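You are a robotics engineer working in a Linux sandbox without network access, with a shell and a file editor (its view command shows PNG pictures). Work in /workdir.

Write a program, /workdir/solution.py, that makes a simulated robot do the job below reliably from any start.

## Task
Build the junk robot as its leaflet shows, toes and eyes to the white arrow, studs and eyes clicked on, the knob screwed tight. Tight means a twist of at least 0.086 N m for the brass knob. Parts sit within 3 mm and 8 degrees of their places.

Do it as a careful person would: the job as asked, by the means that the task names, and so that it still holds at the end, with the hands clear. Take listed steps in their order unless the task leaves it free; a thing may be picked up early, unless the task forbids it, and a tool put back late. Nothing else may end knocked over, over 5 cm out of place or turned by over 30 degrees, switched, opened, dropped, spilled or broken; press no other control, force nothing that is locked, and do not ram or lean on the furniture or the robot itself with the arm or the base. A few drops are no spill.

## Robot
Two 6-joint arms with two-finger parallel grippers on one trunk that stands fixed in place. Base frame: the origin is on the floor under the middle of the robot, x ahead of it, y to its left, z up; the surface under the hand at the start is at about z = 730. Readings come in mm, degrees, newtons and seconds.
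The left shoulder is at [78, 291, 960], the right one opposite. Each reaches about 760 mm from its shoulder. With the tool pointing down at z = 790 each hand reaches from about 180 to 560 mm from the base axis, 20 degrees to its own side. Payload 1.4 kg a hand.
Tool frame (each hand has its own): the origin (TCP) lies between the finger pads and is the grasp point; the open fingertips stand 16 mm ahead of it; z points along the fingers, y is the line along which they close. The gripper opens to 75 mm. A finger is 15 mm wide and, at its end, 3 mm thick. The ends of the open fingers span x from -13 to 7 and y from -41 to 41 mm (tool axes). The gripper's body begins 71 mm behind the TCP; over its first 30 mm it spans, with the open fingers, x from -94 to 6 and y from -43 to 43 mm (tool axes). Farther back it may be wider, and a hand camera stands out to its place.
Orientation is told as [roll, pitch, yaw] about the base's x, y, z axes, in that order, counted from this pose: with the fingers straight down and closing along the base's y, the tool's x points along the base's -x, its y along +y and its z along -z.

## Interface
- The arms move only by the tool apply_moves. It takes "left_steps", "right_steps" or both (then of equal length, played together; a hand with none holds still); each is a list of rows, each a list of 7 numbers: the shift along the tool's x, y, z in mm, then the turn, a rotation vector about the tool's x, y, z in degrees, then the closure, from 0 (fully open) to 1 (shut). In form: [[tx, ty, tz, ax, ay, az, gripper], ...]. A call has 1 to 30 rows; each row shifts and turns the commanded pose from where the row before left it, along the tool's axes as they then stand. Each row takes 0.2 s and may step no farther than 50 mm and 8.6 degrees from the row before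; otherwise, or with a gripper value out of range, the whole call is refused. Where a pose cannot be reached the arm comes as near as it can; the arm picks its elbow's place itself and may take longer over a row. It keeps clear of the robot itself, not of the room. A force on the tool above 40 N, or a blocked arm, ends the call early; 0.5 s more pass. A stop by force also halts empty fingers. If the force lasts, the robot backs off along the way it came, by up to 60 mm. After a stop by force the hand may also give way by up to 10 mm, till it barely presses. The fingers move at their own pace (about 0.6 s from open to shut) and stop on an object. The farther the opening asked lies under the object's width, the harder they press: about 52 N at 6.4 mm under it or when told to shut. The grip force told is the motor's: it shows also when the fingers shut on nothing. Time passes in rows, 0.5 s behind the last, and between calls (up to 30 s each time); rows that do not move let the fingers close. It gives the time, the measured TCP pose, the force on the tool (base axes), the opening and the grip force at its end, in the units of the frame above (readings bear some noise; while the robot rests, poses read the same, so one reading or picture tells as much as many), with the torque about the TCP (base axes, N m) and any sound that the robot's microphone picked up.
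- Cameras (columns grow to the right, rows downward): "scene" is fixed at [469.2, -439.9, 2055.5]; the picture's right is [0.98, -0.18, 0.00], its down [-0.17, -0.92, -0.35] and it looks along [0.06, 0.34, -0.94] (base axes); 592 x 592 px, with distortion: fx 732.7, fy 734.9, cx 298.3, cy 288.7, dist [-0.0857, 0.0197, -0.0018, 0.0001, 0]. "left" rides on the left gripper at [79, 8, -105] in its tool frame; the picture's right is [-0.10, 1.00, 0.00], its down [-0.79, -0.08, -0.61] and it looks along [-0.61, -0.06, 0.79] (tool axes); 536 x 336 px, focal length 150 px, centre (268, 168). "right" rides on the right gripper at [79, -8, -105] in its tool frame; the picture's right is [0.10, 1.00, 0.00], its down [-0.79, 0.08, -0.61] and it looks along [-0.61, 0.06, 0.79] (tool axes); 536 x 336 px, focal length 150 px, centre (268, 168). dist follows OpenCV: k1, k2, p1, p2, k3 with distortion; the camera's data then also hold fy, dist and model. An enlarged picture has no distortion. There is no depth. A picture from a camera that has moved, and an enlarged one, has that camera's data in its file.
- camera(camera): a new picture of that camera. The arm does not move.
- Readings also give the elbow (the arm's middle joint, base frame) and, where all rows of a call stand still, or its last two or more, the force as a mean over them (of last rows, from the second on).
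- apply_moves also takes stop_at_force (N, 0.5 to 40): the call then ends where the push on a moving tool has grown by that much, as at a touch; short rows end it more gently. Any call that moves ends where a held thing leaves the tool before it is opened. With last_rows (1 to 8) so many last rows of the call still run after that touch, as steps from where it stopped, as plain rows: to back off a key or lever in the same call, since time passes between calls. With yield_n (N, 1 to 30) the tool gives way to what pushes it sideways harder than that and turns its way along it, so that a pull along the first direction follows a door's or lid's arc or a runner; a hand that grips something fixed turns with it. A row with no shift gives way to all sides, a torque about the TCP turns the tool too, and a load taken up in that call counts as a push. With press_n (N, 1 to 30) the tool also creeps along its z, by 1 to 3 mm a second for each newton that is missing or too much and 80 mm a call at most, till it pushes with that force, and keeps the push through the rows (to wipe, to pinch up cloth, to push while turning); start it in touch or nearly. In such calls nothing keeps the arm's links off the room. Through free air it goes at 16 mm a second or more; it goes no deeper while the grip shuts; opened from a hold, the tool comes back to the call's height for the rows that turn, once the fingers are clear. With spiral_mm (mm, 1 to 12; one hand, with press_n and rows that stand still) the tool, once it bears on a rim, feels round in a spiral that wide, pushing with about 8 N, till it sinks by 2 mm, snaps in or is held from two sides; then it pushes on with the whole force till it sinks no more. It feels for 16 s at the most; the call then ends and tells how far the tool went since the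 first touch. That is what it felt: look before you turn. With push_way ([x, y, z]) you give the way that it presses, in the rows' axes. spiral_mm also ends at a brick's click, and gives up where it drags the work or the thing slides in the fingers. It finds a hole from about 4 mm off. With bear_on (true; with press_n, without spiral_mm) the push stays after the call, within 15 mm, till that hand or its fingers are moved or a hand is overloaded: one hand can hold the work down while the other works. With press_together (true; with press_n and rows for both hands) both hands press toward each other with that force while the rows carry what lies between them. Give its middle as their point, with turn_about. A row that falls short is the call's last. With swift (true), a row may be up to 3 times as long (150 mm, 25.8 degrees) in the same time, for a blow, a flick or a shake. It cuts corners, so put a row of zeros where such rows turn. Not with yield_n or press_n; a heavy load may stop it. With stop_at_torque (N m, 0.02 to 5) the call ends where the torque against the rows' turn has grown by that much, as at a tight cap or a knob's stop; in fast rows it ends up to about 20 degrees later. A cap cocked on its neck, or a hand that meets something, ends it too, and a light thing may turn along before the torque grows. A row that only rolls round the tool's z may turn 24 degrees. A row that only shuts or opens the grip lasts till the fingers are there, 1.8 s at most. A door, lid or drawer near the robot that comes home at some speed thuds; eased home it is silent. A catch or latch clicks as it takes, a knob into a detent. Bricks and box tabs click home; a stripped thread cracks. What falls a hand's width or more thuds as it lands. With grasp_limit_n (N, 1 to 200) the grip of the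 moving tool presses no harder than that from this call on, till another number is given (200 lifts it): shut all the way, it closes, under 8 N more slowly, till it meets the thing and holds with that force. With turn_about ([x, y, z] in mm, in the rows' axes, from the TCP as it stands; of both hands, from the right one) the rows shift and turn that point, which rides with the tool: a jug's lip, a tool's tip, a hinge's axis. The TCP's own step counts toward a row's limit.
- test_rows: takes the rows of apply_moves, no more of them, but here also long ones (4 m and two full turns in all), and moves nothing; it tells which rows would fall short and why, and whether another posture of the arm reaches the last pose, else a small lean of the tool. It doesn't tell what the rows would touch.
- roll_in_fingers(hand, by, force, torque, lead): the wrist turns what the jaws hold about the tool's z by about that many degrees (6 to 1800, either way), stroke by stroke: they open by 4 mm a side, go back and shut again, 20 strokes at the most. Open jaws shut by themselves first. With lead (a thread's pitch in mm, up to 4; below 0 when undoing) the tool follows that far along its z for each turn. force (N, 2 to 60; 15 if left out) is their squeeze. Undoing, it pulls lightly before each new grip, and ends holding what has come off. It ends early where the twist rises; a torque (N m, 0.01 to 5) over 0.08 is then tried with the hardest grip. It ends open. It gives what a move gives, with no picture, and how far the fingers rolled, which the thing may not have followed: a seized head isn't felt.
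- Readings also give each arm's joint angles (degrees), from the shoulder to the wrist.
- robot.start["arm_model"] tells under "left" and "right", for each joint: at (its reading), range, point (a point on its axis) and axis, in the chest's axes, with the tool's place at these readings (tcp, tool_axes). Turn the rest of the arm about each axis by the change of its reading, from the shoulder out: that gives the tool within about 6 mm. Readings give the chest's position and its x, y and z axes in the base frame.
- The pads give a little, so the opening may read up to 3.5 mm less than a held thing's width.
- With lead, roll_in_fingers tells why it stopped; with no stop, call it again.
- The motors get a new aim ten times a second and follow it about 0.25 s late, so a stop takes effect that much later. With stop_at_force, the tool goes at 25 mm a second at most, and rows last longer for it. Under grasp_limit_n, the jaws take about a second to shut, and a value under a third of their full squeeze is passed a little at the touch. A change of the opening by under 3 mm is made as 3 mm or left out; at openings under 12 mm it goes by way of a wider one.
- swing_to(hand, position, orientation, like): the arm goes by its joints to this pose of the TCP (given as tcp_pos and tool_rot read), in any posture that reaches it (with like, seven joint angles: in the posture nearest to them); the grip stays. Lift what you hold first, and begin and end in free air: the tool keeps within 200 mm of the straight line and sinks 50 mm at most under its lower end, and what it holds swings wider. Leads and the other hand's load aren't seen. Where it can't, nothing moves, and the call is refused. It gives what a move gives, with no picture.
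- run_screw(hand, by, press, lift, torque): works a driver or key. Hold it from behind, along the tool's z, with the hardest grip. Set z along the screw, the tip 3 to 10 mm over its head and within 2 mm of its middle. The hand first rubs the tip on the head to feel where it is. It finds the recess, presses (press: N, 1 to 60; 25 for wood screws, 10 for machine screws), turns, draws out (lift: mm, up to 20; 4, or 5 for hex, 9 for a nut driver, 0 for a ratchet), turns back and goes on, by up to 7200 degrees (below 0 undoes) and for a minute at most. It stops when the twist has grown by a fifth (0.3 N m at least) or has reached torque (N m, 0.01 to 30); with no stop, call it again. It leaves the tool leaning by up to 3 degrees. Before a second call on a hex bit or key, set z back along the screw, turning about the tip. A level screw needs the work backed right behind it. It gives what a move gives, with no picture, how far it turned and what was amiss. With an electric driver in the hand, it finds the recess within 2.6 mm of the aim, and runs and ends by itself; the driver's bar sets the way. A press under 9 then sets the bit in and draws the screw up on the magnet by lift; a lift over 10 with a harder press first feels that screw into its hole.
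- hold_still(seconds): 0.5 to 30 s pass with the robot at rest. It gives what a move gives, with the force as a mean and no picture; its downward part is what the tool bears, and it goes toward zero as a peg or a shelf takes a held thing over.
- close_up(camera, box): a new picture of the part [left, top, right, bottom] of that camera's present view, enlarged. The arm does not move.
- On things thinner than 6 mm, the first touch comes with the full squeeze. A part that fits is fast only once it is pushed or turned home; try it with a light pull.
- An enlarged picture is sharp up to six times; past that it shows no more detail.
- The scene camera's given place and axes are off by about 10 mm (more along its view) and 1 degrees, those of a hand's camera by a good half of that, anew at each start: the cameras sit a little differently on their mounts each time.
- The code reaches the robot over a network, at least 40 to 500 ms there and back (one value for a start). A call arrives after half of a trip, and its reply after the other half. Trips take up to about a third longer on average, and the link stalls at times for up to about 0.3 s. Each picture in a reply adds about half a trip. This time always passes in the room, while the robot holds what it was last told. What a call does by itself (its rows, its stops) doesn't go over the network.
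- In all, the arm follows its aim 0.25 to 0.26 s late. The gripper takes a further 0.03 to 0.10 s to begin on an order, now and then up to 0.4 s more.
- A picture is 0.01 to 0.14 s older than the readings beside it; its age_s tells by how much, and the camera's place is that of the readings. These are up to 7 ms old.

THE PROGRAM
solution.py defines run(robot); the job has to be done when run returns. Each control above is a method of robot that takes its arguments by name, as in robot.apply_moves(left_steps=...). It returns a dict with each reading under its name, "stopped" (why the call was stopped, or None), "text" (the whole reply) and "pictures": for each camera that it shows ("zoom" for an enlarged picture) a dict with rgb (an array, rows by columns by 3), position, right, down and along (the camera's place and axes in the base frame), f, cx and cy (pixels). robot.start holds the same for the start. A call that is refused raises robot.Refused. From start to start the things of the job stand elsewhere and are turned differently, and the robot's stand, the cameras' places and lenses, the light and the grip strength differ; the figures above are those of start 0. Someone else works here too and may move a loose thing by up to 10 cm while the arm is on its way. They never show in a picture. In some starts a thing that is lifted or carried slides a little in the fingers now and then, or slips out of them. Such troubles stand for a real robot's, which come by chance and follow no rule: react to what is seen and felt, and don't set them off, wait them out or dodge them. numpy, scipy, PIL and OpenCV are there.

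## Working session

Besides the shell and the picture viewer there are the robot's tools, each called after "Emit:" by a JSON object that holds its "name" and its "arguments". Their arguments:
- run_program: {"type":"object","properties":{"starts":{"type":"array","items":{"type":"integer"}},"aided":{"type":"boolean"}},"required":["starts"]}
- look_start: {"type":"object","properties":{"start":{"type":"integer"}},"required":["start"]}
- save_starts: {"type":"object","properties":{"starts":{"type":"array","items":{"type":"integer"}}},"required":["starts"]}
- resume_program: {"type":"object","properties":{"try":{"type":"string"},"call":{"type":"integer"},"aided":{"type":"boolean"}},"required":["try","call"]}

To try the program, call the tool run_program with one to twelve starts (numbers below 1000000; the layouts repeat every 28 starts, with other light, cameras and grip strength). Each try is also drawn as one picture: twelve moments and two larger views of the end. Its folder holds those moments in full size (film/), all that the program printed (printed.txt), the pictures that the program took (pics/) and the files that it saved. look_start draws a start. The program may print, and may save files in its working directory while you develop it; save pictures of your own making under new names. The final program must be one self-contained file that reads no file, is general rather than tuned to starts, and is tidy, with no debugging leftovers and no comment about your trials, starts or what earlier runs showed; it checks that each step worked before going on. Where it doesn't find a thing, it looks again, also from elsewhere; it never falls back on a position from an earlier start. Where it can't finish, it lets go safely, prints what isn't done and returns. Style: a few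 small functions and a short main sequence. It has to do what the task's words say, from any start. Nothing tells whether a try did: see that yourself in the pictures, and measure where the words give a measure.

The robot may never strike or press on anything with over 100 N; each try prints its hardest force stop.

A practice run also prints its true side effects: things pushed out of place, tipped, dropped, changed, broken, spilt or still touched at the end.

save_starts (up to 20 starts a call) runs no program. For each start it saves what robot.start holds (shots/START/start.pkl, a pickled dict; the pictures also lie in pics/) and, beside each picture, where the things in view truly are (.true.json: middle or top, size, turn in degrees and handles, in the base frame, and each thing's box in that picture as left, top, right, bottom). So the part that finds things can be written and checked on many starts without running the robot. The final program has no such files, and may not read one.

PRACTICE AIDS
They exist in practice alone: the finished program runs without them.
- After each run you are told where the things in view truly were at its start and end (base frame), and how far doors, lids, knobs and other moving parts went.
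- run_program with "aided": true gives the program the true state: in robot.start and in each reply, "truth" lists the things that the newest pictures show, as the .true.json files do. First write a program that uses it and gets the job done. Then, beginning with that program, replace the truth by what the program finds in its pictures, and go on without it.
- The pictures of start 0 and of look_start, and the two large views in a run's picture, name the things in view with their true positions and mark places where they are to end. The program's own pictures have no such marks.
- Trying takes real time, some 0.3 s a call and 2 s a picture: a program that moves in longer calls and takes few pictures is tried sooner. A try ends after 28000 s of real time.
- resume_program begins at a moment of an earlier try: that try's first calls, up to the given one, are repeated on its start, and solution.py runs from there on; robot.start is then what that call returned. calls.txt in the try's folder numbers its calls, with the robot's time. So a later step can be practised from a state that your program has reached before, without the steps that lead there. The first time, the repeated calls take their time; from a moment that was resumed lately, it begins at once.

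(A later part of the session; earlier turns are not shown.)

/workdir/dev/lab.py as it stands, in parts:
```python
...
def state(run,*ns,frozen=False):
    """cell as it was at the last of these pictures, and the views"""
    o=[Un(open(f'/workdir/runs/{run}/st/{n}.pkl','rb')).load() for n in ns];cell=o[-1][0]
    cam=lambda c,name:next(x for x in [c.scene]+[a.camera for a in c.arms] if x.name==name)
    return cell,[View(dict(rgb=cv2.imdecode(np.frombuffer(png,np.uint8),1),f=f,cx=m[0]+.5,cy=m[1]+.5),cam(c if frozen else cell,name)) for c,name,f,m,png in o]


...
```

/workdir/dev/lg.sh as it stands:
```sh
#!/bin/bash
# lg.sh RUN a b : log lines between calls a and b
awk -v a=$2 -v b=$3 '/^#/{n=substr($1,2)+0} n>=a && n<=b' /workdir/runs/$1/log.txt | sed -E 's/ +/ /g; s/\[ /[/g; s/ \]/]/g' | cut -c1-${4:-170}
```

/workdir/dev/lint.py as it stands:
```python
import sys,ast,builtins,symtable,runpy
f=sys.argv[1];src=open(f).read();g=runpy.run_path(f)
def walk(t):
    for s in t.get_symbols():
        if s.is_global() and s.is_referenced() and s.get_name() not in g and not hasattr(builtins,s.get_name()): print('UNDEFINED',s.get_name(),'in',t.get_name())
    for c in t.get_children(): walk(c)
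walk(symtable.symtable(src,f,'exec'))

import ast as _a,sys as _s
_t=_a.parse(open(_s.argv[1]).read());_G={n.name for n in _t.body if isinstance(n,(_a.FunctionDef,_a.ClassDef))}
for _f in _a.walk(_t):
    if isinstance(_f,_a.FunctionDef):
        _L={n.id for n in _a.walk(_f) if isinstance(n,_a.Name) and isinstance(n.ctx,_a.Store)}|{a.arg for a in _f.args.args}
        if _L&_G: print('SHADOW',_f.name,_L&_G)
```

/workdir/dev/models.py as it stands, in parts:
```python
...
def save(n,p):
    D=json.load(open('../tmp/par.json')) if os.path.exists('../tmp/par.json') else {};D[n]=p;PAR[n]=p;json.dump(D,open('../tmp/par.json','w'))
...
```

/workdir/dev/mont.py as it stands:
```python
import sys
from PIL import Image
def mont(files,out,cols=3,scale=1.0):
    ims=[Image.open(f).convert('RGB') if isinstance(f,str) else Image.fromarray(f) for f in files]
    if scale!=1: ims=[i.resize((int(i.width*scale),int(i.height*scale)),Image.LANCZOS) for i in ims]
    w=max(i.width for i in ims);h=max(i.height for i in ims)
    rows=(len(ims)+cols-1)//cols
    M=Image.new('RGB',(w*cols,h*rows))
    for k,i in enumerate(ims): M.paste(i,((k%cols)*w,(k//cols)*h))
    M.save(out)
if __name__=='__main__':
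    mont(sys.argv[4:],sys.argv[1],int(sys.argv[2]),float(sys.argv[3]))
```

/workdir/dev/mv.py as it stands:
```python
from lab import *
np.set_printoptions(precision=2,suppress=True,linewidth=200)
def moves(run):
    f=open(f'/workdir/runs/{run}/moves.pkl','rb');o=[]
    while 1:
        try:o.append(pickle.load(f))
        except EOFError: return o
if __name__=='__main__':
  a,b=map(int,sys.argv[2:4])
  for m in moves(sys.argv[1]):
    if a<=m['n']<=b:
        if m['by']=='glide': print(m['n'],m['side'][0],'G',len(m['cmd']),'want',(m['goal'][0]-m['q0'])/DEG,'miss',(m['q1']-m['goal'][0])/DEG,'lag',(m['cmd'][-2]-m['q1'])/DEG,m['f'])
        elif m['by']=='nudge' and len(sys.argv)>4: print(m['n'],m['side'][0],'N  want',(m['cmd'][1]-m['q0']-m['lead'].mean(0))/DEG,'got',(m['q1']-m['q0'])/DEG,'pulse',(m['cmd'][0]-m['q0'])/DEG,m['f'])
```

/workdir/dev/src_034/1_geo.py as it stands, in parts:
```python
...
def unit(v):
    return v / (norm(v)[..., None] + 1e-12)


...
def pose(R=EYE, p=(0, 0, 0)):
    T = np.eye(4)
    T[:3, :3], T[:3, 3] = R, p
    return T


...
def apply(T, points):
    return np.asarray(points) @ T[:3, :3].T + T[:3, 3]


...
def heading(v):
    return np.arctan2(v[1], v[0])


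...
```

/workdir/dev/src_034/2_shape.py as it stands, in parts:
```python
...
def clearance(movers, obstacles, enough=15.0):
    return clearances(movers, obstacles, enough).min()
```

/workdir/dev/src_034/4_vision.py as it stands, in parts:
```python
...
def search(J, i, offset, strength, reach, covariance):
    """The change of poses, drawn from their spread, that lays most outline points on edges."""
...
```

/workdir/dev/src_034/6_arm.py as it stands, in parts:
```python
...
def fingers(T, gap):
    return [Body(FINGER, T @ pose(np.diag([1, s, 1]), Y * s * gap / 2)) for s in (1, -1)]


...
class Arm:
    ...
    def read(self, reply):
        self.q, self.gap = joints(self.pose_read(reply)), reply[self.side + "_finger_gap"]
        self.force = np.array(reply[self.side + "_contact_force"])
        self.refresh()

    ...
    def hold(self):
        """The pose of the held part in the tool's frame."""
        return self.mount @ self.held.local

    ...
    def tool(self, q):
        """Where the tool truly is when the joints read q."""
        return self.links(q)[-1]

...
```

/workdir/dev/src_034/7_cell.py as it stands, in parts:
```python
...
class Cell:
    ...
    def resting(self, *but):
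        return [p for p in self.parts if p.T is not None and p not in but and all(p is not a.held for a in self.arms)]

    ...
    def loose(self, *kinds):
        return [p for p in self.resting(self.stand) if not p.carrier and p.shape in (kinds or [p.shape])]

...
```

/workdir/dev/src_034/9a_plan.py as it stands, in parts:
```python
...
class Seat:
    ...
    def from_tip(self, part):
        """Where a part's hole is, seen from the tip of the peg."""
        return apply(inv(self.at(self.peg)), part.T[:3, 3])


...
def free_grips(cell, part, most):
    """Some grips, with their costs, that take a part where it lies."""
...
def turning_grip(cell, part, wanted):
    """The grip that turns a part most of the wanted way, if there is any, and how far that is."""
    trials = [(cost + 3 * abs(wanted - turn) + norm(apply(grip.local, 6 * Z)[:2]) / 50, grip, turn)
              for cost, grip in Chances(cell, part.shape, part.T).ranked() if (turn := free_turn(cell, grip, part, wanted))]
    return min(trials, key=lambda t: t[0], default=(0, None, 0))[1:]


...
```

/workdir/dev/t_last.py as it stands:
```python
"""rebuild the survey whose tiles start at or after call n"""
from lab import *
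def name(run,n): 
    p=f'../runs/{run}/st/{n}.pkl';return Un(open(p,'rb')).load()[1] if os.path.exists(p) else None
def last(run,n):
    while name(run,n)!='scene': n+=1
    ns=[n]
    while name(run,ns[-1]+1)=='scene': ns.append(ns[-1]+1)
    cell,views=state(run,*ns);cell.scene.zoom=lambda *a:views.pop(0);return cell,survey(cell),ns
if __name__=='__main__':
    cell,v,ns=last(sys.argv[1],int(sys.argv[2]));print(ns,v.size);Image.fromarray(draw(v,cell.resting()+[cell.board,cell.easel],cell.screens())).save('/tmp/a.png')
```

```bash
cd /workdir/dev; bash lg.sh 034_start163 0 1230 140 | grep -E "spring arm|====|drag|best turn|turn stand|plan|!!" | sed -n '1,200p' | awk '/seat 6 /{f=1} f' | grep -v "tried" | cut -c1-125 | head -70
```

```text
#596 ==== seat 6 tea tin
#598 drag spring arm right [668.49 -25.76 762.5] [-110.23 -59.76 0.] [22.78 71.49 -37.07 1.24 9.97 2.36]
#622 found spring arm 0.41 [573.21 -60.38 748.1] 0.0 False
#629 examined spring arm 0.71 [572.94 -60.35 748.55] [-0.27 0.03 0.45]
#652 take spring arm right lean 52.5 [680.03 -111.24 744.25]
#676 plan 0.39
#718 ==== seat 7 shoulder stud
#720 best turn 0.84 0.0
#720 plan 1.16
#727 !! Trying again: the shoulder stud does not lie as expected
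#748 best turn 0.75 0.0
#748 plan 1.08
#782 ==== seat 8 shoulder stud
#784 best turn 0.46 0.0
#784 plan 1.04
#837 ==== seat 9 red cog
#839 best turn 0.62 0.0
#839 plan 0.83
#883 ==== seat 10 spring arm
#885 best turn 1.6 100.0
#885 turn stand right 38.46 100.0
#900 turn stand left 7.17 64.5
#917 plan 9.0
#917 take spring arm right lean 0.0 [517.2 -156.93 748.1]
#937 plan 9.0
#937 take spring arm left lean 0.0 [314.2 97.68 748.1]
#962 plan 9.0
#962 take spring arm left lean 0.0 [410.39 247.89 748.1]
#982 plan 9.0
#982 take spring arm left lean 0.0 [309.17 73.17 748.1]
#1002 plan 9.0
#1002 take spring arm left lean 0.0 [341.38 146.54 748.1]
#1022 plan 9.0
#1044 plan 9.0
#1065 plan 9.0
#1088 !! Trying again: no way to take the spring arm
#1102 best turn 1.43 60.0
#1102 plan 9.0
#1120 plan 9.0
#1141 plan 9.0
#1163 plan 9.0
#1183 plan 9.0
#1205 plan 9.0
#1224 plan 9.0
#1224 !! Trying again: the spring arm is out of reach
```

```bash
cd /workdir/dev; grep -n "^STAND = " -A6 src/3_parts.py; cat > t_turn.py <<'EOF'
from lab import *
main.log=lambda*a:0
cell,v=state('034_start163',int(sys.argv[1]) if len(sys.argv)>1 else 916);st=cell.stand;T0=st.T;print(T0[:3,3],heading(T0[:,0])/DEG)
for p in cell.loose(): p.T=None
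for dx in (0,20,40):
    for sense in (1,-1):
        o=[]
        for yaw in range(40,140,10):
            st.T=pose(rot(Z*yaw*DEG),T0[:3,3]-dx*unit((T0[:3,3]-cell.arms[0].shoulder)*[1,1,0]));g,t=turning_grip(cell,st,sense*60*DEG);o.append(f'{yaw}:{g.arm.side[0] if g else "-"}{t/DEG:.0f}/{len(free_grips(cell,st,9))}')
        print(dx,*o,flush=True)
EOF
ls ../runs/034_start163/st | sort -n | awk '$1+0>905 && $1+0<918' | tr '\n' ' '; time python3 t_turn.py 912
```

```text
49:STAND = Kind("iron stand", ("iron", lathe((62, 0), (62, 7.7), (54.8, 15.9))),
50-             *[pin("steel", 3, 15, 98.2, at=(x, 0, 0)) for x in (-19, 19)],
51-             marks=[("white", [[x, y, z] for x, y in ((-7.1, -40), (7.1, -40), (0, -50.2)) for z in (15.9, 16.1)])],
52-             rests=[0], grips=[((x, 0, 141), 45.8, [90]) for x in (0, -20, 20)], plain=False)
53-SHOE = Kind("copper shoe", ("copper", lathe((11.6, 0), (12, 0.4), (12, 11.2), (11.1, 12.1))),
54-            ("copper", np.vstack([box((-11.5, 11.5), (-15, -7), (0, 10), 1.4)] + [
55-                lathe((8.5, 0), (10.5, 2), (10.5, 8.5), (9.1, 10), at=(x, -22.9, 0)) for x in (-1.8, 1.8)])),
907.pkl 908.pkl 910.pkl 916.pkl Traceback (most recent call last):
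  File "/workdir/dev/t_turn.py", line 3, in <module>
    cell,v=state('034_start163',int(sys.argv[1]) if len(sys.argv)>1 else 916);st=cell.stand;T0=st.T;print(T0[:3,3],heading(T0[:,0])/DEG)
           ~~~~~^^^^^^^^^^^^^^^^^^^^^^^^^^^^^^^^^^^^^^^^^^^^^^^^^^^^^^^^^^^^^
  File "/workdir/dev/lab.py", line 71, in state
    o=[Un(open(f'/workdir/runs/{run}/st/{n}.pkl','rb')).load() for n in ns];cell=o[-1][0]
          ~~~~^^^^^^^^^^^^^^^^^^^^^^^^^^^^^^^^^^^^^^^^
FileNotFoundError: [Errno 2] No such file or directory: '/workdir/runs/034_start163/st/912.pkl'

real	0m0.518s
user	0m0.435s
sys	0m0.077s
```

```bash
cd /workdir/dev; sed -i 's/range(40,140,10)/range(40,170,15)/' t_turn.py; time timeout 550 python3 t_turn.py 916
```

```text
[531.55 126.77 742.  ] -84.64623161018542
0 40:r52/9 55:r37/9 70:r22/5 85:r7/4 100:-0/4 115:l60/5 130:l60/5 145:l60/5 160:l60/5
0 40:l-60/9 55:r-60/9 70:r-60/5 85:r-60/4 100:l-7/4 115:l-7/5 130:l-22/5 145:l-37/5 160:l-52/5
20 40:r52/9 55:r37/9 70:r22/5 85:l7/6 100:l60/9 115:l60/5 130:l60/5 145:l60/5 160:l60/5
20 40:l-60/9 55:r-60/9 70:r-60/5 85:r-60/6 100:l-7/9 115:l-15/5 130:l-30/5 145:l-45/5 160:l-60/5
40 40:r60/9 55:r45/9 70:r30/9 85:l15/9 100:l60/9 115:l60/5 130:l60/5 145:l60/5 160:l60/5
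40 40:l-60/9 55:r-60/9 70:r-60/9 85:r-60/9 100:r-60/9 115:l-22/5 130:l-37/5 145:l-52/5 160:l-60/5
real	0m16.983s
user	0m16.907s
sys	0m0.066s
```

```bash
cd /workdir/dev; bash lg.sh 034_start164 1130 1400 125 | grep -v "trim\|marks\|tried" | head -60; bash lg.sh 034_start164 1660 1800 200 | grep -v "trim\|marks\|tried\|work" | head -24
```

```text
#1130 work 0.56 [0.59 1.62 11.15] [0.67 0.4 -0.] [1.4 0.6 -0.5]
#1134 work 0.57 [0.04 0.95 11.41] [0.6 0.32 -0.] [-1.6 0.8 -1.4]
#1137 work 0.5 [0.43 -0.2 -5.22] [1.29 3.04 -0.] [0.8 0.4 0.]
#1140 work 0.55 [-0.61 -0.08 -19.59] [0.04 -0.58 0.] [-0.2 -0.2 0.6]
#1143 work 0.59 [-0.15 0.62 -80.46] [0.2 -0.37 -0.] [0.6 -0.1 -0.9]
#1151 seat 0.53 [-0.02 0.23 0.12] [-0.16 0.08 -0.1]
#1151 == ckpt clock 2258 cpu 305 real 2951
#1151 ==== seat 14 eye
#1153 plan 1.53
#1153 take eye right lean 45.0 [455.08 -40.88 747.45]
#1158 sees 0.52 0.72 [-0.15 -0.14 -0. -0. -0. 0.45]
#1160 sees 0.47 0.32 [0.07 -0.24 0. 0. 0. 0.07]
#1162 gap 17.8 19 [-0.4 -0.4 -0.2]
#1164 hold 0.57 [-0.41 0.03 0.35 0.04 1.01 0.12]
#1164 mounting 0.89 0
#1168 hold 0.67 [-0.49 0.03 0.44 0.08 -1.44 -0.17]
#1172 work 0.5 [0.25 0.31 13.02] [0.28 0.36 -0.68] [-4.8 -3.4 0.4]
#1176 work 0.48 [-0.27 -0.23 13.03] [0.58 0.73 -0.75] [0. -0.3 -0.1]
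#1179 work 0.49 [0.29 0.4 -4.25] [-0.35 -0.43 2.19] [-1.8 -1.2 0.3]
#1179 lean 0.43
#1188 sees 0.7 0.71 [-0.01 0.09 0.12 -0.02 0.03 0.14]
#1190 sees 0.69 0.64 [-0.01 0.08 0.05 -0.01 0.03 -0.01]
#1196 SOUND heard: snap
#1196 pinch right 0.59 45.2
#1198 == ckpt clock 2347 cpu 312 real 3052
#1198 ==== seat 15 eye
#1200 plan 1.53
#1200 take eye right lean 45.0 [405.53 -67.43 747.45]
#1206 sees 0.56 0.58 [-0.17 0.55 0. 0. -0. 0.21]
#1208 sees 0.59 0.2 [-0.45 0.66 0. 0. -0. -0.05]
#1211 gap 17.8 19 [0. -0.2 0.3]
#1213 hold 0.56 [-0.34 0.22 -0. -0.54 -1.62 -0.06]
#1213 mounting 0.87 0
#1217 hold 0.63 [0. -0.15 0.33 0.2 1.41 -0.61]
#1221 work 0.45 [-0.26 4.21 8.63] [-0.07 -0.09 2.14] [-1.4 -0.7 -0.8]
#1228 work 0.47 [0.34 0.25 9.1] [-0.08 -0.11 2.22] [-1.9 -0.1 -0.4]
#1231 work 0.58 [0.23 0.21 -3.45] [-0.22 -0.27 3.42] [-1.8 -0.9 -0.2]
#1234 work 0.58 [-0.24 -0. -5.24] [0.04 0.05 2.86] [-3.7 -1.4 -0.4]
#1234 lean 0.28
#1236 SOUND heard: thud
#1242 sees 0.62 0.81 [-0.03 0.16 -0.18 -0.02 -0.07 -0.29]
#1244 sees 0.71 0.75 [0.01 0.12 -0.07 0.01 -0.04 -0.04]
#1247 pinch right 0.45 42.2
#1254 seat 0.07 [0.03 -0.47 -2.81] [0.27 -0.21 2.27]
#1260 seat 0.07 [0.23 -0.33 4.11] [0.7 0.74 0.08]
#1266 seat 0.05 [-0.12 0.24 10.21] [-0.25 -0.07 -0.09]
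#1314 !! Trying again: the eye does not show on its peg
#1328 turned iron stand [0.31 1.57 0. -0. 0. -1.22]
#1335 seat 0.04 [-0.04 0.07 0.52] [1.33 -0.84 -0.28]
#1341 seat 0.08 [-0.14 -0.15 10.07] [-0.12 -0.37 -0.45]
#1348 seat 0.07 [-0.13 -0.17 10.06] [0.17 -0.29 -0.57]
#1396 !! Trying again: the eye does not show on its peg
#1666 SOUND left hand out of reach, approached as far as the arm can: row 14 (row 14: the arm would meet the robot's body; short by 15.0 mm and 3.0 degrees)
#1670 SOUND left hand out of reach, approached as far as the arm can: row 2 (row 2: the arm would meet the robot's body; short by 14.0 mm and 2.0 degrees)
#1672 !! Trying again: the left arm falls short
#1689 seat 0.05 [-0.2 -0.07 0.73] [1.22 -1.54 -0.79]
#1696 seat 0.03 [0.41 0.21 -0.24] [-0.15 0.59 0.48]
#1699 !! GAVE UP eye
#1699 == ckpt clock 3372 cpu 468 real 3855
#1699 ==== seat 13 spice tin
#1719 seat 0.56 [0.76 -0.58 0.18] [-0.24 -0.18 -4.29]
#1719 == ckpt clock 3415 cpu 473 real 3887
#1719 ==== seat 16 bell dome
#1721 plan 0.58
#1721 take bell dome left lean 22.5 [244.87 352.9 753.1]
#1725 sees 0.65 0.66 [0.99 -0.84 -0. -0. 0. 1.43]
#1727 sees 0.65 0.68 [-0.21 0.1 -0. -0. 0. -0.25]
#1730 !! Trying again: stopped in row 4 (left hand): the force on the tool passed its limit at 40 N (the readings are from after the stop); the commanded pose is now the measured one
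#1745 plan 0.58
#1745 take bell dome left lean 22.5 [245.65 352.15 753.1]
#1749 sees 0.67 0.75 [0.05 0.53 -0. -0. 0. 1.66]
#1751 sees 0.66 0.68 [-0.08 -0.3 -0. -0. 0. -0.07]
#1753 gap 42.2 44 [-0.3 0.4 0.4]
#1755 hold 0.62 [0.27 -0. -0.32 -0.16 0.04 0.54]
#1755 mounting 0.09 0
#1760 hold 0.66 [0. -0.05 0.07 0.38 0.34 0.42]
```

```bash
cd /workdir/dev; cat > t_.py <<'EOF'
from t_last import *
from mont import mont
np.set_printoptions(precision=1,suppress=True,linewidth=200)
run='034_start164';M=moves(run)
for n,a,b,k in ((1179,1176,1183,14),(1234,1228,1240,15)):
    cell,v=state(run,n);arm=cell.arms[1];S=cell.seats[k].at()
    print('eye',apply(inv(S),arm.held.T[:3,3]),'up',S[2,:3],'hold',arm.hold[:3,3])
    for j in range(a,b):
        if j in M and M[j]['side']=='right':
            T=inv(S)@arm.tool(M[j]['q1']);print(j,M[j]['by'],len(M[j]['cmd']),'tip',apply(T,16*Z),'z',T[:3,2]*10,'y',T[:3,1]*10,M[j]['f'],M[j]['m'])
ims=[np.array(Image.open(glob.glob(f'../runs/{run}/ov/{n}_*')[0])) for n in (1228,1231,1234)]
cell,v,ns=last(run,1267);ims.append(cv2.resize(v.rgb,None,fx=1072/v.size[0],fy=1072/v.size[0],interpolation=cv2.INTER_AREA))
Image.fromarray(np.vstack(ims)).save('/tmp/a.png')
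EOF
python3 t_.py; python3 mv.py 034_start164 1726 1731 | cut -c1-200
```

```text
eye [-0.4  0.6  3.1] up [-0.  1. -0.] hold [ 6.2  0.2 17.8]
1177 glide 9 tip [ 2.7 -0.6  8.7] z [ 6.6 -1.8 -7.3] y [2.7 9.6 0.1] [-1.8 -1.2  0.3] [0.0, -0.02, -0.01]
1180 grip 1 tip [ 2.8 -0.4  8.7] z [ 6.6 -1.8 -7.3] y [2.7 9.6 0.1] [0.3 0.5 0.4] [-0.05, -0.03, -0.03]
1181 glide 7 tip [ 3.8  3.2 38.7] z [ 6.7 -1.7 -7.3] y [2.5 9.7 0. ] [2.9 0.8 0.4] [-0.01, -0.02, 0.0]
1182 grip 1 tip [ 3.9  3.1 38.4] z [ 6.6 -1.7 -7.3] y [2.5 9.7 0. ] [2.5 0.9 0.1] [-0.04, -0.01, -0.02]
eye [0.1 0.3 2. ] up [-0.  1. -0.] hold [ 8.6 -0.  15.8]
1229 glide 8 tip [ 6.6 -1.4  9. ] z [ 6.3 -1.9 -7.5] y [ 2.6  9.6 -0.2] [-1.8 -0.9 -0.2] [-0.01, -0.04, -0.02]
1232 glide 5 tip [ 6.5 -1.4  7.5] z [ 6.3 -1.9 -7.5] y [ 2.7  9.6 -0.1] [-3.7 -1.4 -0.4] [0.02, -0.04, -0.04]
1235 grip 1 tip [ 6.5 -1.1  7.6] z [ 6.3 -1.9 -7.5] y [ 2.7  9.6 -0.1] [-2.7 -1.6  0.3] [-0.02, -0.01, -0.01]
1236 glide 8 tip [-13.9  -4.   30.6] z [ 6.3 -1.9 -7.5] y [ 2.8  9.6 -0.1] [-3.5 -1.3 -1.1] [-0.04, -0.02, -0.04]
1237 grip 1 tip [-14.1  -4.   30.6] z [ 6.3 -1.9 -7.5] y [ 2.8  9.6 -0.1] [-3.2 -1.5  0.4] [0.0, -0.01, -0.02]
1239 glide 30 tip [ 11.2  39.6 -12.3] z [ 9.8 -1.9 -0.2] y [ -0.2  -0.  -10. ] [ 0.9  0.1 -0.4] [-0.05, 0.03, -0.03]
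1726 l G 6 want [-0.28  4.32  1.41 -6.23  0.08 -1.38] miss [ 0.14 -0.49  0.07  0.65 -0.13 -0.06] lag [-0.39  1.43  0.53 -1.61  0.18 -0.73] [-0.9 -0.1  0.6]
```

View /tmp/a.png

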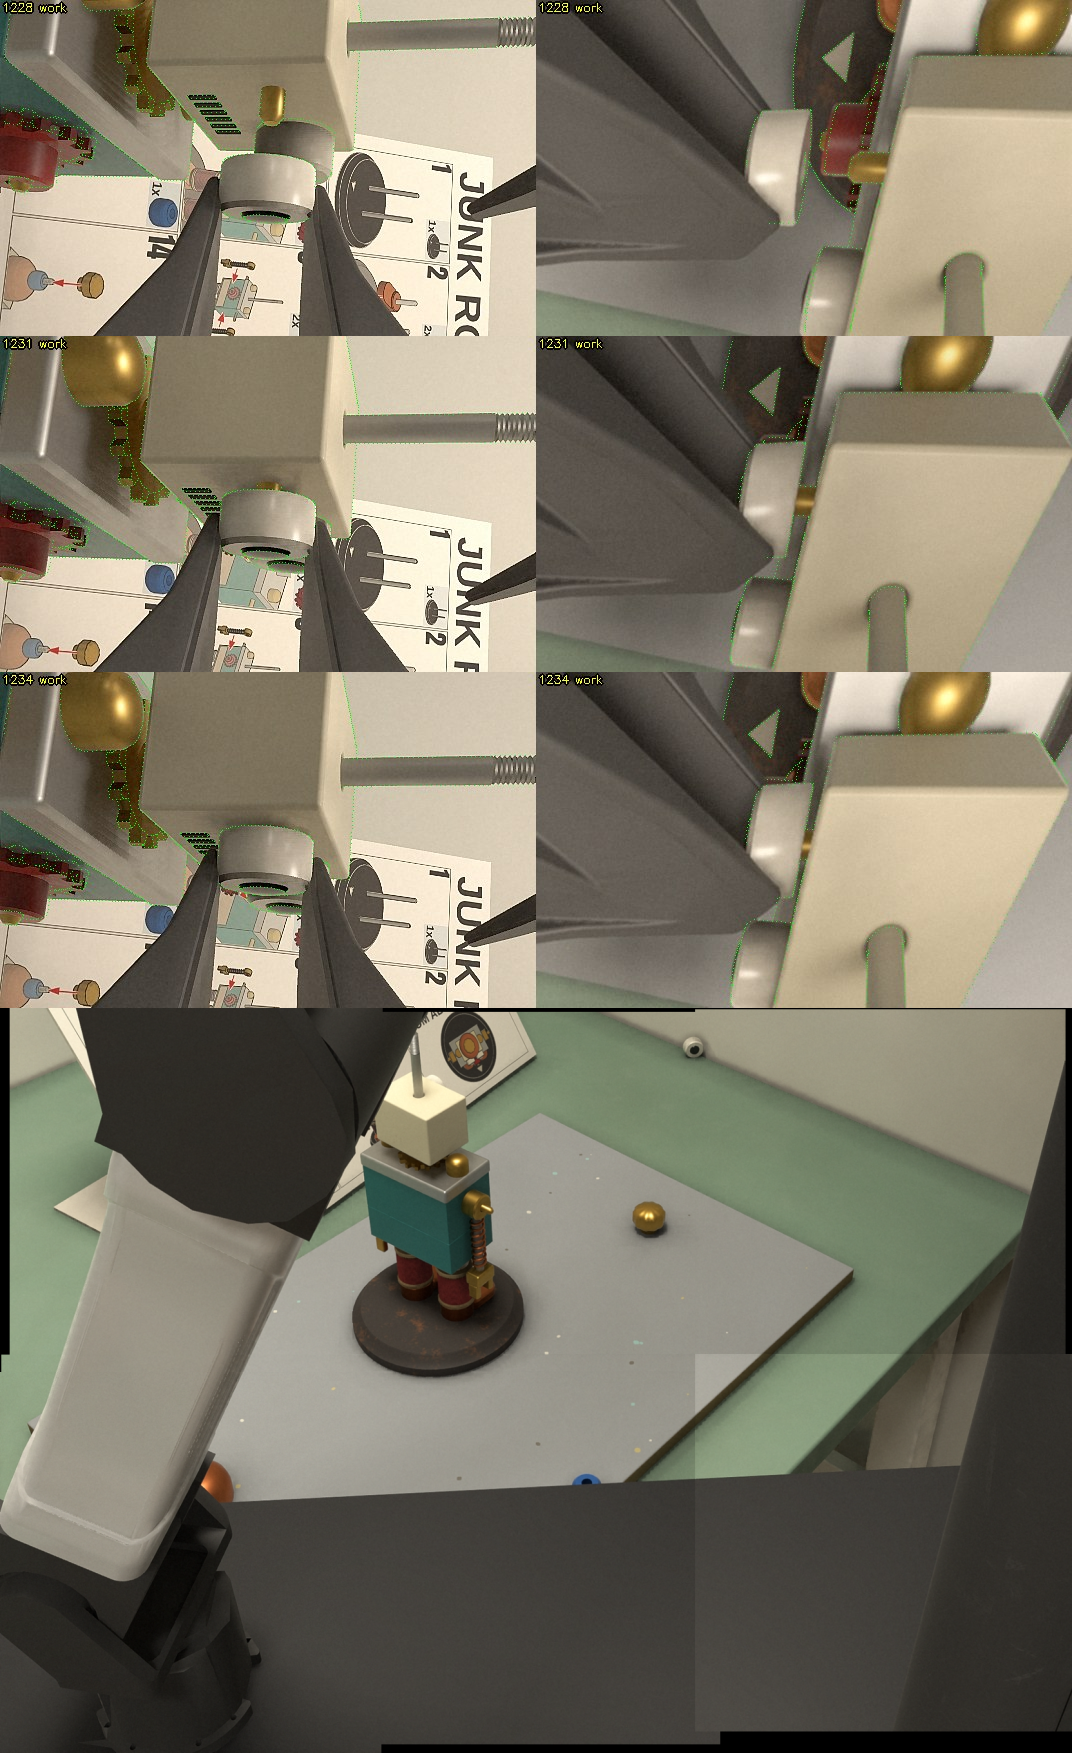

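```bash
cd /workdir/dev; cat > t_eye.py <<'EOF'
from lab import *
import re
np.set_printoptions(precision=1,suppress=True,linewidth=200)
for d in sorted(glob.glob(f'../runs/{sys.argv[1]}_*')):
    run=d.split('/')[-1];txt=open(d+'/log.txt').read();M=moves(run)
    for m in re.finditer(r'#(\d+) +lean (\S+)\n(?!#\d+ +work)',txt):
        n=int(m[1]);cell,v=state(run,n);arm=next(a for a in cell.arms if a.held);part=arm.held;seat=next(s for s in cell.seats[14:16] if not s.part)
        g=next(j for j in range(n,n+6) if j in M and M[j]['by']=='grip');w=M[g+1]
        gap=next((arm.gap+s for s in (18,12) if clearance(fingers(arm.T,arm.gap+s+3),cell.resting(part))>0),arm.gap+8)
        T0=arm.tool(M[g]['q0']);path=[w['q0']]+list(w['cmd']);T1=arm.tool(w['q1'])
        cl=[clearance(fingers(arm.tool(w['q0']+t*(w['q1']-w['q0'])),gap),[part],20) for t in np.linspace(0,.6,7)]
        print(run[9:],n,f'depth {-seat.from_tip(part)[2]:.1f} lean {m[2]} open {gap-arm.gap:.0f} y_up {T0[2,1]:.2f} spring',(inv(T0)@arm.tool(M[g]['q1']))[:3,3],'out',(inv(T0)@T1)[:3,3],np.array(cl),'FELL'*bool(re.search(f'#({g}|{g+1}|{g+2}) SOUND heard: thud',txt)))
EOF
python3 t_eye.py 034
```

```text
147 974 depth 4.7 lean -0.28 open 18 y_up 0.30 spring [ 0.   0.3 -0. ] out [  1.8   1.6 -30.7] [ 7.8  7.5  7.4  7.2  7.   8.8 10.8] 
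147 1058 depth 4.4 lean 1.04 open 18 y_up 0.73 spring [-0.2  0.1 -0.2] out [  1.3   0.8 -30.2] [ 8.1  8.   7.8  7.7  8.2  8.6 10.8] 
150 1249 depth 6.2 lean -0.02 open 18 y_up 0.25 spring [ 0.   0.6 -0.3] out [  0.8   0.4 -32.1] [ 7.7  7.5  7.5  7.3  8.   9.1 11.2] 
151 1141 depth 5.6 lean 0.02 open 18 y_up 0.51 spring [ 0.   0.  -0.2] out [  1.6   1.3 -30.3] [8.2 8.  7.8 7.7 7.6 9.  9.4] 
151 1193 depth 5.1 lean 0.92 open 18 y_up 0.87 spring [-0.1  0.2 -0.1] out [ -0.4  -1.7 -30.4] [8.2 8.2 7.7 7.3 7.  8.  8.9] 
153 1079 depth 5.3 lean 0.2 open 18 y_up 0.98 spring [0.  0.5 0.3] out [-21.7   4.8 -21.5] [8.2 7.7 7.2 6.8 6.3 7.  7.5] 
153 1221 depth 5.4 lean -0.15 open 18 y_up 0.86 spring [ 0.1 -0.   0. ] out [-22.1   0.6 -22.5] [8.3 8.4 8.2 8.  8.  7.9 8.4] 
159 1172 depth 2.9 lean 0.52 open 18 y_up -0.20 spring [ 0.1  0.1 -0.3] out [-19.1   0.8 -22.6] [8.4 8.2 7.9 7.7 7.7 7.6 7.5] 
159 1236 depth 3.1 lean -0.52 open 18 y_up 0.88 spring [-0.1  0.3 -0. ] out [  2.3   5.6 -30.6] [8.2 7.4 6.7 6.2 6.4 7.3 8.2] 
163 1573 depth 5.7 lean 0.2 open 18 y_up -1.00 spring [-0.1 -0.  -0.1] out [-20.7  -1.9 -19.1] [8.4 8.1 7.9 7.6 7.4 7.4 7.2] 
163 1627 depth 5.1 lean 0.64 open 18 y_up -1.00 spring [ 0.1 -0.1  0.1] out [  0.3   1.5 -29.2] [8.2 8.3 8.1 7.8 8.1 8.6 9.8] 
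164 1179 depth 3.9 lean 0.43 open 18 y_up 0.96 spring [0.  0.2 0.1] out [-20.7   4.  -21.7] [8.4 8.  7.5 7.1 6.7 6.6 7.2] 
164 1234 depth 5.0 lean 0.28 open 18 y_up 0.96 spring [-0.1  0.2 -0. ] out [ -0.9  -8.3 -29.7] [8.2 7.8 6.8 6.  5.1 6.6 7. ] FELL
166 1183 depth 5.5 lean 0.99 open 18 y_up 0.28 spring [-0.   0.6 -0.8] out [  1.7   2.3 -31.8] [ 7.5  7.1  6.9  6.7  7.1  9.6 10.2] 
166 1248 depth 3.7 lean -0.31 open 18 y_up 0.70 spring [-0.1  0.3 -0.2] out [  0.7   1.7 -32.8] [ 8.   7.7  7.6  7.4  7.4  8.2 11.5] 
167 1380 depth 5.3 lean 0.27 open 18 y_up 0.28 spring [-0.   0.4 -0.5] out [  3.    0.6 -30.9] [7.9 7.7 7.6 7.5 7.4 8.9 9.2] 
167 1467 depth 3.6 lean -0.78 open 18 y_up 0.71 spring [ 0.4  0.3 -0. ] out [  0.7  -2.1 -30.2] [ 8.1  8.3  8.1  7.8  8.   9.5 10.1] 
```

```bash
cd /workdir; ls; cd dev; ls; wc -l src/*.py; cat build.sh; cat ../solution.py
```

```text
dev
pics
runs
shots
solution.py
start0
tmp
__pycache__
aid.py
an1.py
an10.py
an2.py
an3.py
an4.py
an5.py
an6.py
an7.py
an8.py
an9.py
bigmiss.py
build.sh
cl.py
col.py
drift.py
dv.py
e_.py
ed.py
exp1.py
fit0.py
k2.py
kin.py
knobm.py
lab.py
lg.sh
lint.py
main.py
models.py
mont.py
mv.py
plans.sh
plot.py
raw.py
rough.py
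seatlog.py
sh_all.py
sh_big.py
sh_finger.py
sh_x.py
show.py
smoke.py
sol_pipeline.py
src
src_029
src_030
src_031
src_034
stat_.py
stiff.py
sweep.py
t1.py
t2.py
t3.py
t4.py
t5.py
t_.py
t_board.py
t_esc.py
t_exam.py
t_eye.py
t_face.py
t_feas.py
t_find.py
t_flip.py
t_hold.py
t_host.py
t_last.py
t_limb.py
t_lm.py
t_plan.py
t_rake.py
t_rest.py
t_shoe.py
t_survey.py
t_turn.py
t_work.py
t_yaw.py
topv.py
twistm.py
why.py
    97 src/1_geo.py
   135 src/2_shape.py
   118 src/3_parts.py
   202 src/4_vision.py
   289 src/6_arm.py
   257 src/7_cell.py
   303 src/8_find.py
   387 src/9a_plan.py
   302 src/9b_skill.py
   382 src/9c_seat.py
    65 src/9d_job.py
  2537 total
#!/bin/bash
cd /workdir/dev; python3 - <<'P'
import glob
open('main.py','w').write('\n\n\n'.join(open(f).read().strip('\n') for f in sorted(glob.glob('src/*.py')))+'\n')
P
python3 lint.py main.py | grep -v " in top"
import sys; sys.path.insert(0,'/workdir/dev')
import lab
def run(robot): lab.whole(robot,cap=110)
```

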